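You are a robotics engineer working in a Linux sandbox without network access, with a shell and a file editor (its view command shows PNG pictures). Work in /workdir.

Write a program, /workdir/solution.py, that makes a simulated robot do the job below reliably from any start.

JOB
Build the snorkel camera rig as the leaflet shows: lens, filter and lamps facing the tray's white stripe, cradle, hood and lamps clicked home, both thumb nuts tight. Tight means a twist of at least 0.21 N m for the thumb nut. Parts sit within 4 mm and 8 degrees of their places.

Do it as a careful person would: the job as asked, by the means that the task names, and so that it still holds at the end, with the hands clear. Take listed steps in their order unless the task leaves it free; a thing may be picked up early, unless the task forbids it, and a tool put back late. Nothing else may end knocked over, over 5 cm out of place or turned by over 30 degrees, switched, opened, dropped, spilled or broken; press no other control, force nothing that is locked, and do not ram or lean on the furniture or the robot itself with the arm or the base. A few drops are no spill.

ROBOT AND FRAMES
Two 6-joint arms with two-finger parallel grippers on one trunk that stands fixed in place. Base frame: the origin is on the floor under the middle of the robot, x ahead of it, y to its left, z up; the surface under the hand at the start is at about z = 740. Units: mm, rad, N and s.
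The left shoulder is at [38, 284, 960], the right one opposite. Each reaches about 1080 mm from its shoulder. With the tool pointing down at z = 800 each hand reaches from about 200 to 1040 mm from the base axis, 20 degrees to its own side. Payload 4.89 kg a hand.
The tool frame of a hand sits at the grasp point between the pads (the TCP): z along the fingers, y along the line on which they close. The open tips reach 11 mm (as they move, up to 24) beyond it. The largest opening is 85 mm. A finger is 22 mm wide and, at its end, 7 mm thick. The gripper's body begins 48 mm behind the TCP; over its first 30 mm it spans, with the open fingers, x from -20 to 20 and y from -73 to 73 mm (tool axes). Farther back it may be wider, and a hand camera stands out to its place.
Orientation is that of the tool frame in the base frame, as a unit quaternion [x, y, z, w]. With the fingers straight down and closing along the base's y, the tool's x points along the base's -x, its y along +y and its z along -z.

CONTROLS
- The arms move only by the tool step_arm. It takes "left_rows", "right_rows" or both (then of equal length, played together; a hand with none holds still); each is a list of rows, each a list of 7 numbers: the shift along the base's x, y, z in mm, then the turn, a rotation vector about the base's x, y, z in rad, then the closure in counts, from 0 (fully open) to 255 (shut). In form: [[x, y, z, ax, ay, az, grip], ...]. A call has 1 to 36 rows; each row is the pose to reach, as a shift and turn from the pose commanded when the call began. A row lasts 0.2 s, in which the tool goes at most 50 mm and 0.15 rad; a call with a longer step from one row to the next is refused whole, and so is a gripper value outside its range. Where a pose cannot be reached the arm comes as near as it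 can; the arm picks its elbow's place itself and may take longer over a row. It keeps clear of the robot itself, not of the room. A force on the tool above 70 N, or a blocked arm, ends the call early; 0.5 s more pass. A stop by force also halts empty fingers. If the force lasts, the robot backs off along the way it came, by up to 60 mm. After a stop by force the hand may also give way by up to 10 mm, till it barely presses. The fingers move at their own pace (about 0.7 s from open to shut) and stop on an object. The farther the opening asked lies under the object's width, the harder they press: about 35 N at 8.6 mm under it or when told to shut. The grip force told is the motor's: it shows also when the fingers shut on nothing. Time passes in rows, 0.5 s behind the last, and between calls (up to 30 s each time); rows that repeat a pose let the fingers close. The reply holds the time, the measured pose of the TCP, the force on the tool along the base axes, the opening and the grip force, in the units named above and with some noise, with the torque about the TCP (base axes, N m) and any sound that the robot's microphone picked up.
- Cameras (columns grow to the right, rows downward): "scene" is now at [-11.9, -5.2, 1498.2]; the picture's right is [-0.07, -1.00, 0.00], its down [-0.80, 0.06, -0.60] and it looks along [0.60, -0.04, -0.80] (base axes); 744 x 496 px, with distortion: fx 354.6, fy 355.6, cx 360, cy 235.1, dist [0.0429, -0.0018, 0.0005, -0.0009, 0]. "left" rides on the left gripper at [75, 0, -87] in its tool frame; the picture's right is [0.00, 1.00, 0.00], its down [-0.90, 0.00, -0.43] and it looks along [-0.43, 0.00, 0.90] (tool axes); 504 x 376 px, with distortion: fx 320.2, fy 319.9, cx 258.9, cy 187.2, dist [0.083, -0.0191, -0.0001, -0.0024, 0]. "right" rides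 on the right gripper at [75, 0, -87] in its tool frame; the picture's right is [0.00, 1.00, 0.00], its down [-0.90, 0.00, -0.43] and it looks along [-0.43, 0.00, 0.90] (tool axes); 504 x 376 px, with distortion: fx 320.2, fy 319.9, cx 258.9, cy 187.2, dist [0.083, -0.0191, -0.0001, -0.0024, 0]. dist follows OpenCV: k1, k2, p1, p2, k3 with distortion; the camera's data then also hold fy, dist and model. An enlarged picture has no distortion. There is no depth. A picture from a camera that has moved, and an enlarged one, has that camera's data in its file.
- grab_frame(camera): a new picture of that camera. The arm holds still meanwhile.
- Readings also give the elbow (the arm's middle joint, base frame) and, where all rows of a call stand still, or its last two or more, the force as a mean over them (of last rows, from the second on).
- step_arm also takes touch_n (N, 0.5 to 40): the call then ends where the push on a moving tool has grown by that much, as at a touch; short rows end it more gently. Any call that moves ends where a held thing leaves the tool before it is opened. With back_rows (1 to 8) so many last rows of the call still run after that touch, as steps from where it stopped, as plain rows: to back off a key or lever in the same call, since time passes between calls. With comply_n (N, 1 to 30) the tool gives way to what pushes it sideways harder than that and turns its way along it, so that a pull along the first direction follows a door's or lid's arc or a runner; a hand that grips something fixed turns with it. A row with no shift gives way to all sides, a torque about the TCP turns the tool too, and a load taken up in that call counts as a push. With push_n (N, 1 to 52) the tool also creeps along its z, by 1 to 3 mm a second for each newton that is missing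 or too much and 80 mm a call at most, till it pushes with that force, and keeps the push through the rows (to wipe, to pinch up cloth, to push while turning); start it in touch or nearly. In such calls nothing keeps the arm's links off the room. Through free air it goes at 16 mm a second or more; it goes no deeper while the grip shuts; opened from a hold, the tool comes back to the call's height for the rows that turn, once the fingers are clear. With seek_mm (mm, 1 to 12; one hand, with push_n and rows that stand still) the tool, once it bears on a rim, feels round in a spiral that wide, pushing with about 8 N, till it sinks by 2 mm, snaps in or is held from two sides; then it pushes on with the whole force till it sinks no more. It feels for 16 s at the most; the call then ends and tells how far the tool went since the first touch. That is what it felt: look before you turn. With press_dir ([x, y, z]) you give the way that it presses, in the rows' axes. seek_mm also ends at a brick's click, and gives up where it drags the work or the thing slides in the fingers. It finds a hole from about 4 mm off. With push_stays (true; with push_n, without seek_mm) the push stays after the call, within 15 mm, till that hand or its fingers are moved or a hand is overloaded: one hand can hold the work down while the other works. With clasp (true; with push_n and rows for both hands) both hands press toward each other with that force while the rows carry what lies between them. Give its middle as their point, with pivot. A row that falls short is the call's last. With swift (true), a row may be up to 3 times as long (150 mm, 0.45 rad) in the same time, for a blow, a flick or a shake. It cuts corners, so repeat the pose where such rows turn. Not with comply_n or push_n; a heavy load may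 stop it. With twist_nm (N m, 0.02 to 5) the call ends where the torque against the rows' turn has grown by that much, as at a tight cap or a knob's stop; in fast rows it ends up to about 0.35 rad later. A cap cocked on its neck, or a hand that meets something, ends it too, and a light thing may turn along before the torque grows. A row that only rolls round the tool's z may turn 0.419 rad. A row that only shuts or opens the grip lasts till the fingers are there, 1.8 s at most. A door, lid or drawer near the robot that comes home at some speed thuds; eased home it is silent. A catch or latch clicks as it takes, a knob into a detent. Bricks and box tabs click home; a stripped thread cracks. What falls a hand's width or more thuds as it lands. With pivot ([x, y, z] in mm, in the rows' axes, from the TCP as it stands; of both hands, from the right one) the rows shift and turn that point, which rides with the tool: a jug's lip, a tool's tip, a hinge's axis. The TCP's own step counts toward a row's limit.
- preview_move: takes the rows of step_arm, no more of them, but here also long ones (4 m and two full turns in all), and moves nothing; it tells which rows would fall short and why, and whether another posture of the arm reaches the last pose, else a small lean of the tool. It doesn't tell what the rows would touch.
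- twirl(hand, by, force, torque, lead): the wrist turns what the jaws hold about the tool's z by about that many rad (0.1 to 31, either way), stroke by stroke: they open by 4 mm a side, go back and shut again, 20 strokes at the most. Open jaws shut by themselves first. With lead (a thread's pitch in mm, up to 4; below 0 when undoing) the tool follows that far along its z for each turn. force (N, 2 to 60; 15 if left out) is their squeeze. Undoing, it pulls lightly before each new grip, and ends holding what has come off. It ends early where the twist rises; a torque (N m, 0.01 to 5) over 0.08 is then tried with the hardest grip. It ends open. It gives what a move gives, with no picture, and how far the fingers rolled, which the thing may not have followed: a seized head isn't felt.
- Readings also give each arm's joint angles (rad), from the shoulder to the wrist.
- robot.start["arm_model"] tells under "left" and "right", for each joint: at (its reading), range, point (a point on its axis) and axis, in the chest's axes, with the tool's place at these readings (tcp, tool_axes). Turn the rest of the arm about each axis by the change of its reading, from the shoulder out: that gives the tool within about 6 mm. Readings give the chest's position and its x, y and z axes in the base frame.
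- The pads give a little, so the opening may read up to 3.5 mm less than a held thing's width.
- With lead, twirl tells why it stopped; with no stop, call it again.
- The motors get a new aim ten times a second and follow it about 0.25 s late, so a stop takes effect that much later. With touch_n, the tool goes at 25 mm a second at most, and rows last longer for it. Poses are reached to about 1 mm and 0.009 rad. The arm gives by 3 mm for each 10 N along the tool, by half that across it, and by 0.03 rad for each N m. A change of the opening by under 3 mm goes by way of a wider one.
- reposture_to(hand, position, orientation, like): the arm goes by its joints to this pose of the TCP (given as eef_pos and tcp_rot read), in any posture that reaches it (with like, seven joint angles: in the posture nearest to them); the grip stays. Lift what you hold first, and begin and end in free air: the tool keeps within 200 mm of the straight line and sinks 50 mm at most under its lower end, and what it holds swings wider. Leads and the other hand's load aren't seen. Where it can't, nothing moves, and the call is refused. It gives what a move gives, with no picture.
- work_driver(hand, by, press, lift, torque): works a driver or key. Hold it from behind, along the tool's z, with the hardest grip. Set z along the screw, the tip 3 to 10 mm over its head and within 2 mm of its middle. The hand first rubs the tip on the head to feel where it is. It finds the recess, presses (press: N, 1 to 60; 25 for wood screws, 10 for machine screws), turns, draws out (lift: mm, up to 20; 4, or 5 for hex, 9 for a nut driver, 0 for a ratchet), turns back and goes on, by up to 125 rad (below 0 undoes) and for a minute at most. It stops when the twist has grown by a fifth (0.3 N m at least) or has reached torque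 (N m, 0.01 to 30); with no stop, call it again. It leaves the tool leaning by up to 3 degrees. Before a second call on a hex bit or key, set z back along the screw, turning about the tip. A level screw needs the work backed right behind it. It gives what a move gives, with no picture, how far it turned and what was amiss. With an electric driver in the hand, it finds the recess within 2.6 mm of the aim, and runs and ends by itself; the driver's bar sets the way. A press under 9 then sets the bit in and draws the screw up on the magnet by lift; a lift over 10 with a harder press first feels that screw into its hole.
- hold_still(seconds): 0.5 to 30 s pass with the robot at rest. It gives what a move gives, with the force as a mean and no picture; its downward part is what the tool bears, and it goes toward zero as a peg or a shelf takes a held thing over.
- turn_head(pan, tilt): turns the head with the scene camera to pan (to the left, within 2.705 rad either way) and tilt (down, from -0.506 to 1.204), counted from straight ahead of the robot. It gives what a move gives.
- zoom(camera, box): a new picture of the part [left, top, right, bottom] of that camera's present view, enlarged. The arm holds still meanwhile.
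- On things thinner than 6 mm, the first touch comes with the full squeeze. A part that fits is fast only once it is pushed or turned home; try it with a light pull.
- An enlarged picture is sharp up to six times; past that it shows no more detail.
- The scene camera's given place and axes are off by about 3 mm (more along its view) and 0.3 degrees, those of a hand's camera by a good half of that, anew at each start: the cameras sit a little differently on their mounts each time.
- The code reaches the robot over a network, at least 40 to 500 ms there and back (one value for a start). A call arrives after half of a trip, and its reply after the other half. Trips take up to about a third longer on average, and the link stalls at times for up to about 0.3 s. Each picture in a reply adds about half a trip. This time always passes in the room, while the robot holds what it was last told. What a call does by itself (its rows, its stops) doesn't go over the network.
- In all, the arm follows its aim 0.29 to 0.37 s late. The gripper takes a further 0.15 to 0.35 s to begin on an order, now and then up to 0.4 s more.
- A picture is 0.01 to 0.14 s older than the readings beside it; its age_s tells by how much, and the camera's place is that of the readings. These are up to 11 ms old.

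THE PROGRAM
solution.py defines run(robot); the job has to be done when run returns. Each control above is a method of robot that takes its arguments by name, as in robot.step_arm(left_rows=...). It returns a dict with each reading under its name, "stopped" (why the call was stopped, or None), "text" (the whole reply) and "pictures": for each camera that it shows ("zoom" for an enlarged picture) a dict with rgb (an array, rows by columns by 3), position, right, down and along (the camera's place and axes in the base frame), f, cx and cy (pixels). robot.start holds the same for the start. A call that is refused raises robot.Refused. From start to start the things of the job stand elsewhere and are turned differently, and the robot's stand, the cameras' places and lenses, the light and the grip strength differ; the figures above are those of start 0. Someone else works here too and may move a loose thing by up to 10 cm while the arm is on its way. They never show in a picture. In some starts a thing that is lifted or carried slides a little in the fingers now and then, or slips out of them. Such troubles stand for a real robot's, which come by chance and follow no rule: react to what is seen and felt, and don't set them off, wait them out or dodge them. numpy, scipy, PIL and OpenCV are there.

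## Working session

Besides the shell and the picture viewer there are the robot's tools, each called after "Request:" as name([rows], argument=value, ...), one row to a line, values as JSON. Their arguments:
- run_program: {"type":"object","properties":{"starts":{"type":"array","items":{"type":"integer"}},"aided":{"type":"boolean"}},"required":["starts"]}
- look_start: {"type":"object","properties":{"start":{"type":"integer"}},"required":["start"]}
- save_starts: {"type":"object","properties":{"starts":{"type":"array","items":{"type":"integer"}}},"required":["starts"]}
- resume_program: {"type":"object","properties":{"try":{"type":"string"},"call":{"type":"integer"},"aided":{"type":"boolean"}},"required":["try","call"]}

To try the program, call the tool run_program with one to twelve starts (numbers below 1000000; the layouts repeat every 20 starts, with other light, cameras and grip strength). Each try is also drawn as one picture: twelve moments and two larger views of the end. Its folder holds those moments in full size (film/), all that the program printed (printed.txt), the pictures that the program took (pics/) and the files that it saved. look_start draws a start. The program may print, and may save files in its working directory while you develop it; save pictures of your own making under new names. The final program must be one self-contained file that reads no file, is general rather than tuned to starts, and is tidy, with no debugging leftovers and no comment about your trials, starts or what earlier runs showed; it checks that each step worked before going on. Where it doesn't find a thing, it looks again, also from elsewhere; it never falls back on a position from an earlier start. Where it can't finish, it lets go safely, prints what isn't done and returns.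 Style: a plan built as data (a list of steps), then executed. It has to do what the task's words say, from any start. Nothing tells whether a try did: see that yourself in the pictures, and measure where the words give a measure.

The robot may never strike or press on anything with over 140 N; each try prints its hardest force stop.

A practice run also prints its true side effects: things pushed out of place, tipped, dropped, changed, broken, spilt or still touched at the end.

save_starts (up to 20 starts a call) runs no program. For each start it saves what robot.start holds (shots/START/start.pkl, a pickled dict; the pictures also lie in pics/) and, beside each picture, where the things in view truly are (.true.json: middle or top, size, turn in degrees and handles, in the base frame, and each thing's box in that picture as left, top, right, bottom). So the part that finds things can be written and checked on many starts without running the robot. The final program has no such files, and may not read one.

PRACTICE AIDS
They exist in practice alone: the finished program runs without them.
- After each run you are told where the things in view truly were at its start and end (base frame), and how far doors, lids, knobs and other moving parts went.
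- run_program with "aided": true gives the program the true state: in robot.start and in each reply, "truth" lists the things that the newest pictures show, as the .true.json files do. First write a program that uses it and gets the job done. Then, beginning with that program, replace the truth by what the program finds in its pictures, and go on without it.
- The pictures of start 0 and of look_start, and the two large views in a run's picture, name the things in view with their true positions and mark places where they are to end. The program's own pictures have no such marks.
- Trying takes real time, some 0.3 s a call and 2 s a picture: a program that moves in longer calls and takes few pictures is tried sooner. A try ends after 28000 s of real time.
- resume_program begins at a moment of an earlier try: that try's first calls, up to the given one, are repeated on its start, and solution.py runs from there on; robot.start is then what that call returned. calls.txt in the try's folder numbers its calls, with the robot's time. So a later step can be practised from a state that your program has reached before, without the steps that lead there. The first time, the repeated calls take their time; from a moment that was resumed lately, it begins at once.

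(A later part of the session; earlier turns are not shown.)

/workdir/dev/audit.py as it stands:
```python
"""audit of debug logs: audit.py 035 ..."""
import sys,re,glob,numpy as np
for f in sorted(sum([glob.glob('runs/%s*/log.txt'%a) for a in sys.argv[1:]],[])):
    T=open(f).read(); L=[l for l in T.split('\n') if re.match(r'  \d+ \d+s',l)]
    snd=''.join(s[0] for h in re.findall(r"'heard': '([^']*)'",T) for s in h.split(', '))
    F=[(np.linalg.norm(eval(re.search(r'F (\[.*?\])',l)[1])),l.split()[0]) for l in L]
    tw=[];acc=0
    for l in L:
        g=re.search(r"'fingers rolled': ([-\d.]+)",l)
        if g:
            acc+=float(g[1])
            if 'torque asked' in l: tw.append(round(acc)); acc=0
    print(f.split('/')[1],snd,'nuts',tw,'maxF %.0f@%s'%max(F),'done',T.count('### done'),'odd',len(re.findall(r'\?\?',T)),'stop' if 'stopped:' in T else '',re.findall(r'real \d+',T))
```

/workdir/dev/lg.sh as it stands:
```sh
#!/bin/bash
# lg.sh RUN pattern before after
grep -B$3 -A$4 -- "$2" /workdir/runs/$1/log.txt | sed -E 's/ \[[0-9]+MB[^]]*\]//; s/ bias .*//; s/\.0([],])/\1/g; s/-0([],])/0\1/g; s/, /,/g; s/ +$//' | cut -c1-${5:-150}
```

Request:
run_program(starts=[216,136,156,176,160,164,166,168,169,170,171,167], aided=true)

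```text
start 216: the program ran to its end; ended at 1198 s after 489 calls; force stops 0; side effects: none; picture: runs/043_start216/film.png
truly, at the start (base frame, mm): camera tray middle [669.0, -90.0, 822.0], turned -90.0 degrees; snorkel camera middle [757.0, 154.0, 761.0], turned 169.0 degrees; anti-fog insert middle [782.0, 231.0, 766.0], turned -91.0 degrees; dive filter middle [744.0, 232.0, 775.0], turned -91.0 degrees; bridge bar middle [743.0, -79.0, 745.0], turned -91.0 degrees; trim weight middle [564.0, -67.0, 746.0], turned 142.0 degrees; hand grip middle [778.0, -378.0, 776.0], turned -58.0 degrees; foam float middle [437.0, -356.0, 754.0], turned 117.0 degrees; trim weight middle [818.0, -475.0, 746.0], turned 32.0 degrees; hand grip middle [704.0, -324.0, 776.0], turned 132.0 degrees; foam float middle [660.0, -436.0, 754.0], turned 73.0 degrees; housing cradle middle [616.0, 159.0, 752.0], turned -65.0 degrees; housing hood middle [506.0, 273.0, 771.0], turned 5.0 degrees; thumb nut middle [515.0, -376.0, 747.0], turned -61.0 degrees; dive lamp middle [717.0, -562.0, 761.0], turned 144.0 degrees; thumb nut middle [540.0, -269.0, 747.0], turned 47.0 degrees
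truly, at the end (base frame, mm): camera tray middle [669.0, -90.0, 822.0], turned -90.0 degrees; snorkel camera middle [669.0, -83.0, 785.0], turned -90.0 degrees; anti-fog insert middle [669.0, -122.0, 784.0], turned -90.0 degrees; dive filter middle [643.0, -84.0, 799.0], turned -89.0 degrees; bridge bar middle [669.0, -91.0, 843.0], turned -90.0 degrees; trim weight middle [670.0, 28.0, 760.0], turned 80.0 degrees; hand grip middle [669.0, -208.0, 802.0], turned -42.0 degrees; foam float middle [669.0, 28.0, 862.0], turned -138.0 degrees; trim weight middle [669.0, -208.0, 760.0], turned 33.0 degrees; hand grip middle [669.0, 28.0, 802.0], turned -65.0 degrees; foam float middle [669.0, -208.0, 862.0], turned 176.0 degrees; housing cradle middle [669.0, -90.0, 766.0], turned -90.0 degrees; housing hood middle [665.0, -90.0, 795.0], turned -90.0 degrees; thumb nut middle [669.0, -208.0, 883.0], turned -55.0 degrees; dive lamp middle [667.0, 28.0, 917.0], turned -90.0 degrees; thumb nut middle [669.0, 28.0, 883.0], turned 48.0 degrees
grip: the grip is no longer in the right hand

start 136: the program ran to its end; ended at 1303 s after 474 calls; force stops 0; side effects: none; picture: runs/043_start136/film.png
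truly, at the start (base frame, mm): camera tray middle [669.0, -90.0, 822.0], turned -90.0 degrees; snorkel camera middle [757.0, 153.0, 761.0], turned 169.0 degrees; anti-fog insert middle [783.0, 231.0, 766.0], turned -91.0 degrees; dive filter middle [744.0, 232.0, 775.0], turned -91.0 degrees; bridge bar middle [743.0, -80.0, 745.0], turned -91.0 degrees; trim weight middle [564.0, -67.0, 746.0], turned 142.0 degrees; hand grip middle [778.0, -378.0, 776.0], turned -58.0 degrees; foam float middle [437.0, -356.0, 754.0], turned 117.0 degrees; trim weight middle [818.0, -475.0, 746.0], turned 32.0 degrees; hand grip middle [704.0, -324.0, 776.0], turned 132.0 degrees; foam float middle [660.0, -436.0, 754.0], turned 73.0 degrees; housing cradle middle [616.0, 159.0, 752.0], turned -65.0 degrees; housing hood middle [506.0, 273.0, 771.0], turned 5.0 degrees; thumb nut middle [515.0, -376.0, 747.0], turned -61.0 degrees; dive lamp middle [717.0, -563.0, 761.0], turned 144.0 degrees; thumb nut middle [540.0, -269.0, 747.0], turned 47.0 degrees
truly, at the end (base frame, mm): camera tray middle [665.0, -90.0, 822.0], turned -90.0 degrees; snorkel camera middle [665.0, -84.0, 785.0], turned -90.0 degrees; anti-fog insert middle [665.0, -122.0, 784.0], turned -90.0 degrees; dive filter middle [639.0, -83.0, 799.0], turned -91.0 degrees; bridge bar middle [666.0, -91.0, 843.0], turned -90.0 degrees; trim weight middle [665.0, 27.0, 760.0], turned 80.0 degrees; hand grip middle [665.0, -208.0, 802.0], turned -40.0 degrees; foam float middle [665.0, 28.0, 862.0], turned -139.0 degrees; trim weight middle [666.0, -209.0, 760.0], turned 33.0 degrees; hand grip middle [665.0, 28.0, 802.0], turned 167.0 degrees; foam float middle [666.0, -208.0, 862.0], turned 177.0 degrees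; housing cradle middle [665.0, -90.0, 766.0], turned -90.0 degrees; housing hood middle [662.0, -90.0, 795.0], turned -90.0 degrees; thumb nut middle [665.0, 28.0, 883.0], turned -41.0 degrees; dive lamp middle [663.0, 28.0, 917.0], turned -90.0 degrees; thumb nut middle [666.0, -208.0, 883.0], turned 24.0 degrees
cradle: the cradle has moved

start 156: the program ran to its end; ended at 1440 s after 626 calls; force stops 0; side effects: none; picture: runs/043_start156/film.png
truly, at the start (base frame, mm): camera tray middle [669.0, -90.0, 822.0], turned -90.0 degrees; snorkel camera middle [757.0, 153.0, 761.0], turned 169.0 degrees; anti-fog insert middle [783.0, 231.0, 766.0], turned -91.0 degrees; dive filter middle [744.0, 232.0, 775.0], turned -91.0 degrees; bridge bar middle [743.0, -80.0, 745.0], turned -91.0 degrees; trim weight middle [564.0, -67.0, 746.0], turned 142.0 degrees; hand grip middle [778.0, -378.0, 776.0], turned -58.0 degrees; foam float middle [437.0, -356.0, 754.0], turned 117.0 degrees; trim weight middle [818.0, -475.0, 746.0], turned 32.0 degrees; hand grip middle [704.0, -324.0, 776.0], turned 132.0 degrees; foam float middle [660.0, -436.0, 754.0], turned 73.0 degrees; housing cradle middle [616.0, 159.0, 752.0], turned -65.0 degrees; housing hood middle [506.0, 273.0, 771.0], turned 5.0 degrees; thumb nut middle [515.0, -376.0, 747.0], turned -61.0 degrees; dive lamp middle [717.0, -563.0, 761.0], turned 144.0 degrees; thumb nut middle [540.0, -269.0, 747.0], turned 47.0 degrees
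truly, at the end (base frame, mm): camera tray middle [668.0, -90.0, 822.0], turned -90.0 degrees; snorkel camera middle [668.0, -83.0, 785.0], turned -90.0 degrees; anti-fog insert middle [668.0, -122.0, 784.0], turned -90.0 degrees; dive filter middle [642.0, -84.0, 799.0], turned -89.0 degrees; bridge bar middle [669.0, -90.0, 843.0], turned -90.0 degrees; trim weight middle [668.0, 29.0, 760.0], turned 79.0 degrees; hand grip middle [669.0, -208.0, 802.0], turned -36.0 degrees; foam float middle [669.0, 28.0, 862.0], turned -138.0 degrees; trim weight middle [668.0, -208.0, 760.0], turned -20.0 degrees; hand grip middle [669.0, 28.0, 802.0], turned 165.0 degrees; foam float middle [668.0, -207.0, 862.0], turned 179.0 degrees; housing cradle middle [668.0, -90.0, 766.0], turned -90.0 degrees; housing hood middle [665.0, -90.0, 795.0], turned -90.0 degrees; thumb nut middle [668.0, 28.0, 883.0], turned -32.0 degrees; dive lamp middle [666.0, 28.0, 917.0], turned -90.0 degrees; thumb nut middle [668.0, -208.0, 883.0], turned 26.0 degrees
hood: the hood is no longer in the left hand
solution.py:795: RuntimeWarning: invalid value encountered in scalar divide
  return (1 + score / area) * share if will_do(score, area, share) and can_lie(shape, T) else 0, T, area
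hood: the hood is no longer in the right hand
grip: the grip is no longer in the right hand
nut: the nut is no longer in the right hand

start 176: the program ran to its end; ended at 1253 s after 507 calls; force stops 0; side effects: none; picture: runs/043_start176/film.png
truly, at the start (base frame, mm): camera tray middle [669.0, -90.0, 822.0], turned -90.0 degrees; snorkel camera middle [757.0, 153.0, 761.0], turned 169.0 degrees; anti-fog insert middle [783.0, 231.0, 766.0], turned -91.0 degrees; dive filter middle [744.0, 232.0, 775.0], turned -91.0 degrees; bridge bar middle [743.0, -80.0, 745.0], turned -91.0 degrees; trim weight middle [564.0, -67.0, 746.0], turned 142.0 degrees; hand grip middle [778.0, -378.0, 776.0], turned -58.0 degrees; foam float middle [437.0, -356.0, 754.0], turned 117.0 degrees; trim weight middle [818.0, -475.0, 746.0], turned 32.0 degrees; hand grip middle [704.0, -324.0, 776.0], turned 132.0 degrees; foam float middle [660.0, -436.0, 754.0], turned 73.0 degrees; housing cradle middle [616.0, 159.0, 752.0], turned -65.0 degrees; housing hood middle [506.0, 273.0, 771.0], turned 5.0 degrees; thumb nut middle [515.0, -376.0, 747.0], turned -61.0 degrees; dive lamp middle [717.0, -563.0, 761.0], turned 144.0 degrees; thumb nut middle [540.0, -269.0, 747.0], turned 47.0 degrees
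truly, at the end (base frame, mm): camera tray middle [669.0, -90.0, 822.0], turned -90.0 degrees; snorkel camera middle [670.0, -84.0, 785.0], turned -90.0 degrees; anti-fog insert middle [670.0, -122.0, 784.0], turned -90.0 degrees; dive filter middle [642.0, -84.0, 799.0], turned -90.0 degrees; bridge bar middle [669.0, -89.0, 843.0], turned -90.0 degrees; trim weight middle [670.0, 28.0, 760.0], turned 82.0 degrees; hand grip middle [669.0, -208.0, 802.0], turned -45.0 degrees; foam float middle [669.0, -207.0, 862.0], turned -137.0 degrees; trim weight middle [669.0, -207.0, 760.0], turned -20.0 degrees; hand grip middle [669.0, 28.0, 802.0], turned 165.0 degrees; foam float middle [670.0, 28.0, 862.0], turned 178.0 degrees; housing cradle middle [669.0, -90.0, 766.0], turned -90.0 degrees; housing hood middle [665.0, -90.0, 795.0], turned -90.0 degrees; thumb nut middle [669.0, 28.0, 883.0], turned -42.0 degrees; dive lamp middle [667.0, 28.0, 917.0], turned -90.0 degrees; thumb nut middle [669.0, -208.0, 883.0], turned 0.0 degrees
weight: the weight is no longer in the right hand
nut: the nut is no longer in the right hand

start 160: the program ran to its end; ended at 1107 s after 439 calls; force stops 0; side effects: none; picture: runs/043_start160/film.png
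truly, at the start (base frame, mm): camera tray middle [569.0, 10.0, 822.0], turned -90.0 degrees; snorkel camera middle [882.0, 264.0, 761.0], turned -18.0 degrees; anti-fog insert middle [663.0, 387.0, 766.0], turned -107.0 degrees; dive filter middle [626.0, 398.0, 775.0], turned -107.0 degrees; bridge bar middle [691.0, -88.0, 745.0], turned -88.0 degrees; trim weight middle [416.0, -406.0, 746.0], turned -162.0 degrees; hand grip middle [772.0, -409.0, 776.0], turned 144.0 degrees; foam float middle [484.0, -263.0, 754.0], turned -165.0 degrees; trim weight middle [359.0, -12.0, 746.0], turned 68.0 degrees; hand grip middle [546.0, -232.0, 776.0], turned -2.0 degrees; foam float middle [696.0, -317.0, 754.0], turned 93.0 degrees; housing cradle middle [621.0, 223.0, 752.0], turned -148.0 degrees; housing hood middle [435.0, 108.0, 771.0], turned -44.0 degrees; thumb nut middle [461.0, -190.0, 747.0], turned -73.0 degrees; dive lamp middle [751.0, -238.0, 761.0], turned 163.0 degrees; thumb nut middle [612.0, -257.0, 747.0], turned 23.0 degrees
truly, at the end (base frame, mm): camera tray middle [570.0, 11.0, 822.0], turned -90.0 degrees; snorkel camera middle [570.0, 17.0, 785.0], turned -90.0 degrees; anti-fog insert middle [570.0, -22.0, 784.0], turned -90.0 degrees; dive filter middle [543.0, 16.0, 799.0], turned -90.0 degrees; bridge bar middle [570.0, 10.0, 843.0], turned -90.0 degrees; trim weight middle [570.0, 129.0, 760.0], turned -100.0 degrees; hand grip middle [570.0, 129.0, 802.0], turned -155.0 degrees; foam float middle [570.0, 129.0, 862.0], turned 152.0 degrees; trim weight middle [570.0, -108.0, 760.0], turned -36.0 degrees; hand grip middle [570.0, -107.0, 802.0], turned -15.0 degrees; foam float middle [570.0, -107.0, 862.0], turned 168.0 degrees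; housing cradle middle [570.0, 11.0, 766.0], turned -90.0 degrees; housing hood middle [566.0, 11.0, 795.0], turned -90.0 degrees; thumb nut middle [570.0, 129.0, 883.0], turned -70.0 degrees; dive lamp middle [568.0, 129.0, 917.0], turned -90.0 degrees; thumb nut middle [570.0, -107.0, 883.0], turned 15.0 degrees

start 164: the program ran to its end; ended at 1372 s after 544 calls; force stops 0; side effects: none; picture: runs/043_start164/film.png
truly, at the start (base frame, mm): camera tray middle [719.0, 60.0, 822.0], turned -90.0 degrees; snorkel camera middle [977.0, 338.0, 761.0], turned -91.0 degrees; anti-fog insert middle [903.0, 365.0, 766.0], turned -84.0 degrees; dive filter middle [865.0, 362.0, 775.0], turned -84.0 degrees; bridge bar middle [828.0, -22.0, 745.0], turned -85.0 degrees; trim weight middle [703.0, -147.0, 746.0], turned 121.0 degrees; hand grip middle [894.0, 77.0, 776.0], turned 91.0 degrees; foam float middle [616.0, -24.0, 754.0], turned 74.0 degrees; trim weight middle [806.0, -327.0, 746.0], turned 72.0 degrees; hand grip middle [569.0, -129.0, 776.0], turned -64.0 degrees; foam float middle [676.0, -282.0, 754.0], turned 138.0 degrees; housing cradle middle [758.0, 316.0, 752.0], turned -103.0 degrees; housing hood middle [655.0, 460.0, 771.0], turned -156.0 degrees; thumb nut middle [878.0, -372.0, 747.0], turned 106.0 degrees; dive lamp middle [652.0, -365.0, 761.0], turned 175.0 degrees; thumb nut middle [596.0, -214.0, 747.0], turned -154.0 degrees
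truly, at the end (base frame, mm): camera tray middle [721.0, 61.0, 822.0], turned -91.0 degrees; snorkel camera middle [721.0, 68.0, 785.0], turned -91.0 degrees; anti-fog insert middle [721.0, 29.0, 784.0], turned -91.0 degrees; dive filter middle [695.0, 68.0, 799.0], turned -91.0 degrees; bridge bar middle [722.0, 61.0, 843.0], turned -91.0 degrees; trim weight middle [722.0, 179.0, 760.0], turned 135.0 degrees; hand grip middle [720.0, -57.0, 802.0], turned 136.0 degrees; foam float middle [723.0, 179.0, 862.0], turned 15.0 degrees; trim weight middle [719.0, -57.0, 760.0], turned 28.0 degrees; hand grip middle [722.0, 179.0, 802.0], turned -14.0 degrees; foam float middle [720.0, -58.0, 862.0], turned -177.0 degrees; housing cradle middle [721.0, 61.0, 766.0], turned -91.0 degrees; housing hood middle [717.0, 61.0, 795.0], turned -91.0 degrees; thumb nut middle [719.0, -57.0, 883.0], turned 98.0 degrees; dive lamp middle [717.0, -57.0, 917.0], turned -91.0 degrees; thumb nut middle [723.0, 179.0, 883.0], turned -146.0 degrees
cradle: the cradle is no longer in the left hand
filter: the filter is no longer in the left hand

start 166: the program ran to its end; ended at 1103 s after 440 calls; force stops 0; side effects: none; picture: runs/043_start166/film.png
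truly, at the start (base frame, mm): camera tray middle [669.0, 10.0, 822.0], turned -90.0 degrees; snorkel camera middle [477.0, 14.0, 761.0], turned -169.0 degrees; anti-fog insert middle [753.0, 374.0, 766.0], turned -91.0 degrees; dive filter middle [714.0, 375.0, 775.0], turned -91.0 degrees; bridge bar middle [842.0, 91.0, 745.0], turned -91.0 degrees; trim weight middle [575.0, -75.0, 746.0], turned -116.0 degrees; hand grip middle [773.0, -27.0, 776.0], turned -81.0 degrees; foam float middle [446.0, -69.0, 754.0], turned 68.0 degrees; trim weight middle [736.0, -385.0, 746.0], turned 38.0 degrees; hand grip middle [732.0, -176.0, 776.0], turned -164.0 degrees; foam float middle [903.0, -306.0, 754.0], turned 22.0 degrees; housing cradle middle [451.0, 217.0, 752.0], turned -30.0 degrees; housing hood middle [926.0, 298.0, 771.0], turned -142.0 degrees; thumb nut middle [734.0, -242.0, 747.0], turned 147.0 degrees; dive lamp middle [942.0, -424.0, 761.0], turned -6.0 degrees; thumb nut middle [615.0, -312.0, 747.0], turned 38.0 degrees
truly, at the end (base frame, mm): camera tray middle [669.0, 10.0, 822.0], turned -90.0 degrees; snorkel camera middle [669.0, 17.0, 785.0], turned -90.0 degrees; anti-fog insert middle [670.0, -22.0, 784.0], turned -90.0 degrees; dive filter middle [643.0, 16.0, 799.0], turned -89.0 degrees; bridge bar middle [670.0, 11.0, 843.0], turned -90.0 degrees; trim weight middle [669.0, 128.0, 760.0], turned -131.0 degrees; hand grip middle [670.0, 128.0, 802.0], turned -125.0 degrees; foam float middle [670.0, 128.0, 862.0], turned 22.0 degrees; trim weight middle [669.0, -108.0, 760.0], turned 53.0 degrees; hand grip middle [669.0, -107.0, 802.0], turned 168.0 degrees; foam float middle [669.0, -108.0, 862.0], turned 68.0 degrees; housing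 cradle middle [669.0, 10.0, 766.0], turned -90.0 degrees; housing hood middle [666.0, 10.0, 795.0], turned -89.0 degrees; thumb nut middle [669.0, -108.0, 883.0], turned 133.0 degrees; dive lamp middle [667.0, -108.0, 917.0], turned -90.0 degrees; thumb nut middle [669.0, 128.0, 883.0], turned 39.0 degrees

start 168: the program ran to its end; ended at 1273 s after 469 calls; force stops 0; side effects: none; picture: runs/043_start168/film.png
truly, at the start (base frame, mm): camera tray middle [719.0, 60.0, 822.0], turned -90.0 degrees; snorkel camera middle [678.0, 288.0, 761.0], turned 102.0 degrees; anti-fog insert middle [718.0, 384.0, 766.0], turned -101.0 degrees; dive filter middle [681.0, 391.0, 775.0], turned -101.0 degrees; bridge bar middle [844.0, 124.0, 745.0], turned -90.0 degrees; trim weight middle [675.0, -140.0, 746.0], turned -103.0 degrees; hand grip middle [873.0, -332.0, 776.0], turned -179.0 degrees; foam float middle [816.0, -419.0, 754.0], turned 40.0 degrees; trim weight middle [616.0, -21.0, 746.0], turned -113.0 degrees; hand grip middle [762.0, -247.0, 776.0], turned 122.0 degrees; foam float middle [512.0, -18.0, 754.0], turned -174.0 degrees; housing cradle middle [552.0, 131.0, 752.0], turned -8.0 degrees; housing hood middle [740.0, 516.0, 771.0], turned 148.0 degrees; thumb nut middle [949.0, -218.0, 747.0], turned 43.0 degrees; dive lamp middle [834.0, -239.0, 761.0], turned 95.0 degrees; thumb nut middle [765.0, -154.0, 747.0], turned -32.0 degrees
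truly, at the end (base frame, mm): camera tray middle [719.0, 60.0, 822.0], turned -90.0 degrees; snorkel camera middle [719.0, 66.0, 785.0], turned -90.0 degrees; anti-fog insert middle [719.0, 28.0, 784.0], turned -90.0 degrees; dive filter middle [693.0, 66.0, 799.0], turned -91.0 degrees; bridge bar middle [720.0, 61.0, 843.0], turned 90.0 degrees; trim weight middle [719.0, 178.0, 760.0], turned -104.0 degrees; hand grip middle [719.0, 178.0, 802.0], turned -150.0 degrees; foam float middle [720.0, -58.0, 862.0], turned 152.0 degrees; trim weight middle [719.0, -58.0, 760.0], turned -129.0 degrees; hand grip middle [720.0, -58.0, 802.0], turned 141.0 degrees; foam float middle [719.0, 178.0, 862.0], turned 126.0 degrees; housing cradle middle [719.0, 60.0, 766.0], turned -90.0 degrees; housing hood middle [715.0, 60.0, 795.0], turned -90.0 degrees; thumb nut middle [719.0, -58.0, 883.0], turned 27.0 degrees; dive lamp middle [717.0, -58.0, 917.0], turned -90.0 degrees; thumb nut middle [719.0, 178.0, 883.0], turned -51.0 degrees
camera: the camera has moved

start 169: the program ran to its end; ended at 2117 s after 894 calls; force stops 0; side effects: none; picture: runs/043_start169/film.png
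truly, at the start (base frame, mm): camera tray middle [487.0, 13.0, 822.0], turned 68.0 degrees; snorkel camera middle [685.0, 259.0, 761.0], turned 112.0 degrees; anti-fog insert middle [772.0, 377.0, 766.0], turned -75.0 degrees; dive filter middle [735.0, 367.0, 775.0], turned -75.0 degrees; bridge bar middle [732.0, -16.0, 745.0], turned -89.0 degrees; trim weight middle [664.0, -54.0, 746.0], turned 107.0 degrees; hand grip middle [776.0, -208.0, 776.0], turned -162.0 degrees; foam float middle [646.0, 42.0, 754.0], turned -102.0 degrees; trim weight middle [541.0, -337.0, 746.0], turned 59.0 degrees; hand grip middle [726.0, -292.0, 776.0], turned -59.0 degrees; foam float middle [511.0, -208.0, 754.0], turned -14.0 degrees; housing cradle middle [644.0, 142.0, 752.0], turned 8.0 degrees; housing hood middle [428.0, 322.0, 771.0], turned 97.0 degrees; thumb nut middle [850.0, -352.0, 747.0], turned -72.0 degrees; dive lamp middle [640.0, -139.0, 761.0], turned 20.0 degrees; thumb nut middle [661.0, -454.0, 747.0], turned -75.0 degrees
truly, at the end (base frame, mm): camera tray middle [486.0, 13.0, 822.0], turned 69.0 degrees; snorkel camera middle [484.0, 7.0, 785.0], turned 69.0 degrees; anti-fog insert middle [498.0, 44.0, 784.0], turned 69.0 degrees; dive filter middle [508.0, -2.0, 799.0], turned 68.0 degrees; bridge bar middle [485.0, 14.0, 843.0], turned -111.0 degrees; trim weight middle [529.0, 123.0, 760.0], turned 148.0 degrees; hand grip middle [443.0, -97.0, 802.0], turned -49.0 degrees; foam float middle [529.0, 123.0, 862.0], turned -70.0 degrees; trim weight middle [443.0, -96.0, 760.0], turned -72.0 degrees; hand grip middle [529.0, 122.0, 802.0], turned -4.0 degrees; foam float middle [442.0, -97.0, 862.0], turned 38.0 degrees; housing cradle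 middle [486.0, 13.0, 766.0], turned 69.0 degrees; housing hood middle [489.0, 12.0, 795.0], turned 69.0 degrees; thumb nut middle [529.0, 123.0, 883.0], turned -59.0 degrees; dive lamp middle [444.0, -97.0, 917.0], turned 68.0 degrees; thumb nut middle [443.0, -97.0, 883.0], turned -57.0 degrees
insert: the stand has moved
insert: the stand has moved
insert: the insert does not go onto its seat
filter: the filter is no longer in the left hand
filter: the filter is no longer in the left hand
weight: the weight has moved
weight: the weight is no longer in the right hand
bar: the bar doesn't show at its seat
lamp: the lamp is no longer in the left hand

start 170: the program ran to its end; ended at 1139 s after 450 calls; force stops 0; side effects: none; picture: runs/043_start170/film.png
truly, at the start (base frame, mm): camera tray middle [554.0, 37.0, 822.0], turned -4.0 degrees; snorkel camera middle [829.0, 375.0, 761.0], turned -92.0 degrees; anti-fog insert middle [717.0, 288.0, 766.0], turned -88.0 degrees; dive filter middle [679.0, 286.0, 775.0], turned -88.0 degrees; bridge bar middle [735.0, -177.0, 745.0], turned 83.0 degrees; trim weight middle [993.0, -243.0, 746.0], turned 43.0 degrees; hand grip middle [457.0, -377.0, 776.0], turned 32.0 degrees; foam float middle [590.0, -390.0, 754.0], turned 33.0 degrees; trim weight middle [496.0, -507.0, 746.0], turned -24.0 degrees; hand grip middle [613.0, -72.0, 776.0], turned 91.0 degrees; foam float middle [986.0, -331.0, 754.0], turned 98.0 degrees; housing cradle middle [534.0, 156.0, 752.0], turned -165.0 degrees; housing hood middle [522.0, 313.0, 771.0], turned 100.0 degrees; thumb nut middle [558.0, -114.0, 747.0], turned 81.0 degrees; dive lamp middle [773.0, -482.0, 761.0], turned 16.0 degrees; thumb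 nut middle [585.0, -173.0, 747.0], turned 118.0 degrees
truly, at the end (base frame, mm): camera tray middle [554.0, 36.0, 822.0], turned -3.0 degrees; snorkel camera middle [548.0, 38.0, 785.0], turned -4.0 degrees; anti-fog insert middle [586.0, 35.0, 784.0], turned -3.0 degrees; dive filter middle [545.0, 10.0, 799.0], turned -3.0 degrees; bridge bar middle [555.0, 37.0, 843.0], turned -3.0 degrees; trim weight middle [672.0, 30.0, 760.0], turned 73.0 degrees; hand grip middle [672.0, 29.0, 802.0], turned 86.0 degrees; foam float middle [436.0, 44.0, 862.0], turned 45.0 degrees; trim weight middle [436.0, 44.0, 760.0], turned 4.0 degrees; hand grip middle [437.0, 44.0, 802.0], turned 161.0 degrees; foam float middle [672.0, 30.0, 862.0], turned 91.0 degrees; housing cradle middle [554.0, 36.0, 766.0], turned -4.0 degrees; housing hood middle [554.0, 33.0, 795.0], turned -3.0 degrees; thumb nut middle [672.0, 29.0, 883.0], turned 65.0 degrees; dive lamp middle [672.0, 27.0, 917.0], turned -3.0 degrees; thumb nut middle [436.0, 44.0, 883.0], turned 122.0 degrees
hood: the hood has moved

start 171: the program ran to its end; ended at 1257 s after 474 calls; force stops 0; side effects: none; picture: runs/043_start171/film.png
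truly, at the start (base frame, mm): camera tray middle [579.0, -53.0, 822.0], turned -76.0 degrees; snorkel camera middle [735.0, 77.0, 761.0], turned 76.0 degrees; anti-fog insert middle [735.0, 240.0, 766.0], turned -65.0 degrees; dive filter middle [700.0, 224.0, 775.0], turned -65.0 degrees; bridge bar middle [823.0, -137.0, 745.0], turned 83.0 degrees; trim weight middle [568.0, -305.0, 746.0], turned -38.0 degrees; hand grip middle [904.0, -279.0, 776.0], turned -60.0 degrees; foam float middle [788.0, -366.0, 754.0], turned -70.0 degrees; trim weight middle [717.0, -192.0, 746.0], turned -47.0 degrees; hand grip middle [756.0, -7.0, 776.0], turned 177.0 degrees; foam float middle [545.0, -418.0, 754.0], turned 168.0 degrees; housing cradle middle [541.0, 381.0, 752.0], turned 117.0 degrees; housing hood middle [538.0, 172.0, 771.0], turned -103.0 degrees; thumb nut middle [684.0, -470.0, 747.0], turned -40.0 degrees; dive lamp middle [762.0, -506.0, 761.0], turned 42.0 degrees; thumb nut middle [691.0, -317.0, 747.0], turned -109.0 degrees
truly, at the end (base frame, mm): camera tray middle [578.0, -53.0, 822.0], turned -76.0 degrees; snorkel camera middle [578.0, -48.0, 785.0], turned -76.0 degrees; anti-fog insert middle [586.0, -85.0, 784.0], turned -77.0 degrees; dive filter middle [551.0, -53.0, 799.0], turned -76.0 degrees; bridge bar middle [578.0, -54.0, 843.0], turned -76.0 degrees; trim weight middle [551.0, 61.0, 760.0], turned -31.0 degrees; hand grip middle [550.0, 61.0, 802.0], turned -45.0 degrees; foam float middle [605.0, -168.0, 862.0], turned -147.0 degrees; trim weight middle [606.0, -168.0, 760.0], turned -83.0 degrees; hand grip middle [606.0, -168.0, 802.0], turned 177.0 degrees; foam float middle [551.0, 61.0, 862.0], turned -74.0 degrees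; housing cradle middle [578.0, -53.0, 766.0], turned -76.0 degrees; housing hood middle [575.0, -54.0, 795.0], turned -77.0 degrees; thumb nut middle [606.0, -168.0, 883.0], turned -29.0 degrees; dive lamp middle [604.0, -169.0, 917.0], turned -77.0 degrees; thumb nut middle [551.0, 61.0, 883.0], turned -101.0 degrees
weight: the weight is no longer in the right hand
grip: the grip is no longer in the right hand

start 167: the program ran to its end; ended at 1232 s after 505 calls; force stops 0; side effects: none; picture: runs/043_start167/film.png
truly, at the start (base frame, mm): camera tray middle [548.0, -54.0, 822.0], turned 9.0 degrees; snorkel camera middle [407.0, 171.0, 761.0], turned -158.0 degrees; anti-fog insert middle [709.0, 315.0, 766.0], turned -83.0 degrees; dive filter middle [671.0, 311.0, 775.0], turned -83.0 degrees; bridge bar middle [806.0, 30.0, 745.0], turned -99.0 degrees; trim weight middle [436.0, -195.0, 746.0], turned -158.0 degrees; hand grip middle [513.0, -240.0, 776.0], turned -16.0 degrees; foam float middle [597.0, -200.0, 754.0], turned -169.0 degrees; trim weight middle [749.0, -256.0, 746.0], turned -62.0 degrees; hand grip middle [873.0, -307.0, 776.0], turned -61.0 degrees; foam float middle [697.0, -375.0, 754.0], turned -101.0 degrees; housing cradle middle [597.0, 81.0, 752.0], turned -62.0 degrees; housing hood middle [560.0, 298.0, 771.0], turned -15.0 degrees; thumb nut middle [660.0, -202.0, 747.0], turned 170.0 degrees; dive lamp middle [777.0, -457.0, 761.0], turned 79.0 degrees; thumb nut middle [685.0, -257.0, 747.0], turned 141.0 degrees
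truly, at the end (base frame, mm): camera tray middle [547.0, -52.0, 822.0], turned 10.0 degrees; snorkel camera middle [541.0, -52.0, 785.0], turned 11.0 degrees; anti-fog insert middle [578.0, -45.0, 784.0], turned 10.0 degrees; dive filter middle [544.0, -78.0, 799.0], turned 10.0 degrees; bridge bar middle [546.0, -51.0, 843.0], turned -170.0 degrees; trim weight middle [431.0, -72.0, 760.0], turned 138.0 degrees; hand grip middle [431.0, -72.0, 802.0], turned -66.0 degrees; foam float middle [431.0, -73.0, 862.0], turned 129.0 degrees; trim weight middle [663.0, -31.0, 760.0], turned 8.0 degrees; hand grip middle [663.0, -31.0, 802.0], turned -21.0 degrees; foam float middle [663.0, -31.0, 862.0], turned -75.0 degrees; housing cradle middle [547.0, -52.0, 766.0], turned 10.0 degrees; housing hood middle [548.0, -55.0, 795.0], turned 10.0 degrees; thumb nut middle [663.0, -31.0, 883.0], turned -148.0 degrees; dive lamp middle [664.0, -33.0, 917.0], turned 10.0 degrees; thumb nut middle [431.0, -73.0, 883.0], turned 142.0 degrees
bar: an end of the bar bears on its post
float: the float has moved
```

```bash
cd /workdir && export OMP_NUM_THREADS=1 OPENBLAS_NUM_THREADS=1; python dev/audit.py 043; grep -n "score / area" -B8 -A6 src/*.py | cut -c1-190 | head -50; dev/lg.sh 043_start169 "### insert: the stand has moved" 12 0 150
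```

```text
043_start136 ssss nuts [38, 38] maxF 9@445 done 11 odd 6  ['real 719']
043_start156 sstss nuts [38, 38] maxF 10@597 done 11 odd 6  ['real 818']
043_start160 ssss nuts [38, 38] maxF 9@434 done 11 odd 6  ['real 667']
043_start164 ssss nuts [38, 38] maxF 10@70 done 11 odd 6  ['real 800']
043_start166 ssss nuts [38, 38] maxF 8@113 done 11 odd 6  ['real 670']
043_start167 ssss nuts [38, 38] maxF 9@115 done 11 odd 6  ['real 739']
043_start168 ssss nuts [38, 38] maxF 9@42 done 11 odd 6  ['real 708']
043_start169 sstss nuts [38, 38] maxF 10@889 done 11 odd 6  ['real 1171']
043_start170 ssss nuts [38, 38] maxF 11@423 done 11 odd 6  ['real 672']
043_start171 ssss nuts [38, 38] maxF 10@45 done 11 odd 6  ['real 742']
043_start176 sstss nuts [38, 39] maxF 10@502 done 11 odd 6  ['real 744']
043_start216 ssttss nuts [38, 38] maxF 9@484 done 11 odd 6  ['real 697']
src/31_paint.py-188-def any_pose(seen, kind, level, guesses, can_lie):
src/31_paint.py-189-    """The pose of a part that lies anyhow, of those in which it can lie; None if it doesn't show."""
src/31_paint.py-190-    shape, views, distinct = SHAPES[kind], [colours.view for colours in seen], []
src/31_paint.py-191-
src/31_paint.py-192-    def judge(guess, sigma=(4, 4, 4, 0.15, 0.15, 0.15)):
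src/31_paint.py-193-        """The settled guess: how well it fits, the pose, and how large it looks."""
src/31_paint.py-194-        T, share = settle(views, shape, guess, sigma, (3, 2, 1.2, 0.7), pose(apply(guess, shape.middle)))
src/31_paint.py-195-        score, area = np.sum([colours.score(shape, T[None]) for colours in seen], (0, 2))
src/31_paint.py:196:        return (1 + score / area) * share if will_do(score, area, share) and can_lie(shape, T) else 0, T, area
src/31_paint.py-197-
src/31_paint.py-198-    for T in tumble(seen, shape, level):
src/31_paint.py-199-        if len(distinct) < 8 and all(distance_moved(shape, T, other) > 6 for other in distinct):
src/31_paint.py-200-            distinct.append(T)
src/31_paint.py-201-    found = max(map(judge, guesses + distinct), key=lambda entry: entry[0] * entry[2], default=(0,))
src/31_paint.py-202-    if not found[0]:
> pick insert left tilt 0 effort 2.7 w 31.2
  75 142s l n13 [777.5,376.3,868.6] F [-1,1,0] w 41.2
> locate left stand
  76 look locate
     settle ['stand'] d [-0.02,0.45,0] [0,0,0.004] share 0.57 s 2.0
    at [759.4,373.8,740.4,-74.4]
     settle ['insert'] d [0.39,-0.01,0] [0,0,0.001] share 0.17 s 0.5
  77 144s l n2 [774.6,374.5,873.1] F [-1,0,0] w 41.2
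  78 148s l n6 [772.3,374.1,815.9] F [0,0,1] w 41.2  {'touch_n': 7}
> confirm left stand
  79 look confirm
     settle ['stand'] d [0.35,-3.04,0] [0,0,-0.005] share 0.69 s 1.0
### insert: the stand has moved
--
> pick insert left tilt 0 effort 2.8 w 31.2
  90 166s l n13 [777.8,377.4,873.8] F [0,0,0] w 41.2
> locate left stand
  91 look locate
     settle ['stand'] d [0.02,0.48,0] [0,0,0.002] share 0.57 s 2.0
    at [759.4,374.2,740.4,-74.4]
     settle ['insert'] d [0.03,-0.09,0] [0,0,0.001] share 0.20 s 0.5
  92 168s l n2 [776.5,374.2,869.7] F [0,-1,0] w 41.2
  93 171s l n6 [775.4,375.2,815] F [-1,0,0] w 41.2  {'touch_n': 7}
> confirm left stand
  94 look confirm
     settle ['stand'] d [0.56,-3.3,0] [0,0,-0.004] share 0.74 s 1.0
### insert: the stand has moved
```

```bash
cd /workdir && dev/lg.sh 043_start169 "### insert: the insert does not go" 62 0 130 | grep -v "s 5$\|look\|^> \(measure\|straighten\|tug\)"; echo ....;  dev/lg.sh 043_start169 "### bar: the bar doesn" 24 0 130 | grep -v "look"; echo ....; dev/lg.sh 043_start167 "### bar: an end" 18 0 130 | grep -v look
```

```text
  134 247s l n3 [499.3,43.2,881.6] F [0,0,0] w 30.8 insert@[32.64,-2.22,92.04]
  135 249s l n3 [498.3,43.3,886.2] F [-1,0,0] w 30.8 insert@[32.53,-1.72,96.64] {'touch_n': 6}
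  136 250s l n3 [498.2,43.3,886.1] F [0,-1,0] w 30.8 insert@[32.49,-1.63,96.54]
     tug False
  137 253s l n10 [542.9,13.8,1003.9] F [0,0,-1] w 30.8 insert@[16.9,-41.79,216.02]
     settle ['tray'] d [0.89,-1.82,0] [0,0,0.001] share 0.70 s 3.0
  139 256s l n10 [497.5,43.1,888.2] F [0,0,0] w 30.8 insert@[31.03,1.02,98.62]
     settle ['insert'] d [0.06,-0.04,0.11] [0,-0.001,0] share 0.78 s 0.4
> aim left
     settle ['tray'] d [-0.48,0.82,0.08] [0,0,-0.003] share 0.83 s 0.6
  142 258s l n2 [498.8,44.1,888.1] F [0,0,0] w 30.8 insert@[32.51,0.04,98.45]
  143 261s l n11 [499.2,43.2,834.6] F [1,0,-1] w 30.8 insert@[31.83,-0.67,44.95] {'touch_n': 5}
  144 262s l n2 [498.1,43.1,831.8] F [0,0,0] w 30.8 insert@[31.04,0.24,42.15] {'touch_n': 5}
  145 265s l n12 [498.3,43.7,817.2] F [0,0,1] w 30.8 insert@[31.67,0.27,27.55] {'touch_n': 5} TOUCH
  146 266s l n4 [498.4,43.3,817.3] F [0,0,1] w 30.8 insert@[31.82,0.25,27.65] {'touch_n': 5} TOUCH
  147 269s l n10 [498.2,43.2,817.2] F [2,1,7] w 30.8 insert@[31.77,0.2,27.55] {'push_n': 8}
> lift left
  148 277s l n35 [497.4,43.2,883.4] F [-1,-1,-1] w 30.8 insert@[31.3,1.06,93.75] {'touch_n': 6}
  149 278s l n3 [497.4,43.2,883.3] F [0,0,0] w 30.8 insert@[31.3,1.06,93.65]
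     tug False
  150 281s l n10 [545.4,13.2,1002.6] F [0,0,0] w 30.8 insert@[16.63,-42.75,214.57]
     settle ['tray'] d [0.12,-0.09,0] [0,0,0] share 0.69 s 3.0
  152 284s l n10 [498.5,43.2,888.9] F [-1,-1,0] w 30.8 insert@[31.4,0.02,99.23]
     settle ['insert'] d [0.11,0.04,0.04] [0,0,0] share 0.79 s 0.4
> aim left
     settle ['tray'] d [-0.57,0.87,0.16] [0,0,-0.004] share 0.84 s 0.6
  155 286s l n2 [497.7,44.5,889.2] F [1,0,0] w 30.8 insert@[32.36,1.39,99.4]
  156 289s l n11 [499.9,43.3,833.7] F [0,0,0] w 30.8 insert@[32.06,-1.1,43.9] {'touch_n': 5}
  157 290s l n2 [498.7,43.6,831.7] F [0,0,0] w 30.8 insert@[31.9,0.13,41.9] {'touch_n': 5}
  158 293s l n11 [497.7,43.6,817.3] F [-1,0,1] w 30.8 insert@[31.52,1.11,27.5] {'touch_n': 5} TOUCH
  159 294s l n4 [497.5,43.5,817.3] F [0,0,1] w 30.8 insert@[31.49,0.89,27.5] {'touch_n': 5} TOUCH
  160 297s l n10 [497.8,43.4,817.2] F [0,2,8] w 30.8 insert@[31.43,0.61,27.4] {'push_n': 8}
> lift left
  161 305s l n35 [496.5,43.1,883.1] F [0,0,0] w 30.8 insert@[30.55,1.55,93.3] {'touch_n': 6}
  162 306s l n3 [496.6,43.2,883] F [0,0,0] w 30.8 insert@[30.74,1.57,93.2]
  163 308s l n2 [498.5,43.3,886.8] F [0,0,-1] w 30.8 insert@[31.53,-0.15,97] {'touch_n': 6}
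  164 309s l n3 [498.5,43.2,886.8] F [-1,0,0] w 30.8 insert@[31.44,-0.19,97]
     tug False
  165 312s l n10 [545.2,12.7,1001.4] F [-1,0,1] w 30.8 insert@[16.11,-42.97,213.12]
     settle ['tray'] d [-0.05,-0.22,0] [0,0,0] share 0.70 s 3.0
### insert: the insert does not go onto its seat
....
  630 1293s r n3 [467.5,-33.7,920.9] F [2,0,-3] Ty -0.06 w 27.8 bar@[-0.37,0.14,155.19]
  631 1294s r n5 [467.1,-33.8,904.5] F [2,-1,-2] Ty -0.05 w 27.8 bar@[-0.44,0.68,139.13]
  632 1302s r n36 [467.9,-32.6,899.7] F [3,-5,-2] Ty -0.22 w 27.8 bar@[0.82,0.19,134.02]
  633 1310s r n36 [467.7,-32.8,898.8] F [2,-2,-2] Ty -0.07 w 27.8 bar@[0.73,0.14,133.45]
  634 1312s r n5 [467.6,-33.3,893] F [3,0,-1] Ty -0.09 w 27.8 bar@[0.09,0.34,127.38] {'touch_n': 5}
  635 1314s r n3 [467.6,-33.3,892.9] F [4,-1,-1] Ty -0.12 w 27.8 bar@[0.09,0.34,127.28]
  636 1315s r n2 [467.6,-33.3,892.8] F [3,-1,-1] Ty -0.06 w 27.8 bar@[0.09,0.34,127.18]
  637 1318s r n10 [467.6,-33,863.4] F [0,-1,-2] Ty -0.06 w 27.8 bar@[0.61,0.2,98.28] {'touch_n': 5} TOUCH
  638 1319s r n1 [467.6,-32.9,863.6] F [0,0,-1] w 36.0
  639 1321s r n3 [468.9,-32.3,892.5] F [1,0,0] w 36.0
> is_seated right bar
> measure_tray right
  640 1324s r n13 [540.3,-8,1003.8] F [0,0,-1] w 36.0
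     settle ['tray'] d [-0.03,-0.1,0] [0,0,-0.001] share 0.63 s 3.0
     settle ['bar'] d [0.03,-2.35,-3.84] [0,0,0.001] share 0.09 s 1
  642 1329s r n18 [476.4,17,964.2] F [-1,0,0] w 36.0
  643 1331s r n6 [457,24.7,950.5] F [0,0,0] w 36.0
     settle ['bar'] d [1.94,2.24,-4.83] [0,0,0] share 0.59 s 1
  645 1336s r n18 [501.3,6,953.1] F [0,0,0] w 36.0
  646 1338s r n6 [513.5,1.9,951.9] F [1,0,-1] w 36.0
     settle ['bar'] d [0,-2.58,-3.54] [0,0,0.001] share 0.11 s 1
### bar: the bar doesn't show at its seat
....
     settle ['bar'] d [0.38,0.01,-0.08] [0.002,0.002,-0.007] share 0.80 s 5
     settle ['bar'] d [20.35,0.93,-0.06] [0.002,-0.003,0.036] share 0.52 s 5
     settle ['bar'] d [-23.5,-17.96,-0.11] [0.012,-0.006,-0.36] share 0.28 s 5
     settle ['bar'] d [0.25,0.07,-0.06] [0.002,0,-0.002] share 0.80 s 0.4
> aim right
     settle ['tray'] d [-0.32,0.22,-0.09] [0,0,0.005] share 0.78 s 0.6
  265 474s r n2 [499.2,-61.2,956.3] F [1,1,-1] Ty -0.10 w 28.0 bar@[-0.63,0.2,191.14]
  266 475s r n3 [499.1,-61.2,956.2] F [0,0,-3] Ty -0.05 w 28.0 bar@[-0.73,0.22,191.04]
  267 477s r n7 [498,-62.4,931.7] F [1,0,-2] Ty -0.10 w 28.0 bar@[-2.04,-0.59,166.48]
  268 485s r n36 [498.3,-61.6,925.7] F [0,0,-2] Ty -0.10 w 28.0 bar@[-1.52,-0.25,160.65]
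  269 486s r n4 [498.6,-61.9,919.8] F [0,-2,-2] Ty -0.08 w 28.0 bar@[-1.33,-0.19,154.66] {'touch_n': 5}
  270 488s r n3 [498.6,-61.9,919.8] F [0,0,-1] Ty -0.10 w 28.0 bar@[-1.33,-0.19,154.66]
  271 489s r n5 [499.5,-61.3,905.2] F [0,0,-3] Ty -0.17 w 28.0 bar@[-0.38,0.21,139.98]
  272 497s r n36 [499.8,-60.6,899.7] F [-1,0,-2] Ty -0.06 w 28.0 bar@[0.12,0.65,134.66]
  273 505s r n36 [499.6,-61,896] F [0,-1,-2] Ty -0.02 w 28.0 bar@[-0.05,0.57,131.14]
  274 506s r n3 [499.1,-61.2,894.1] F [-2,-1,2] Ty 0.42 w 28.0 bar@[-0.27,0.59,129.86] {'touch_n': 5}
  275 508s r n3 [499.3,-61.2,894] F [-2,0,2] Ty 0.44 w 28.0 bar@[-0.07,0.56,129.76]
### bar: an end of the bar bears on its post
```

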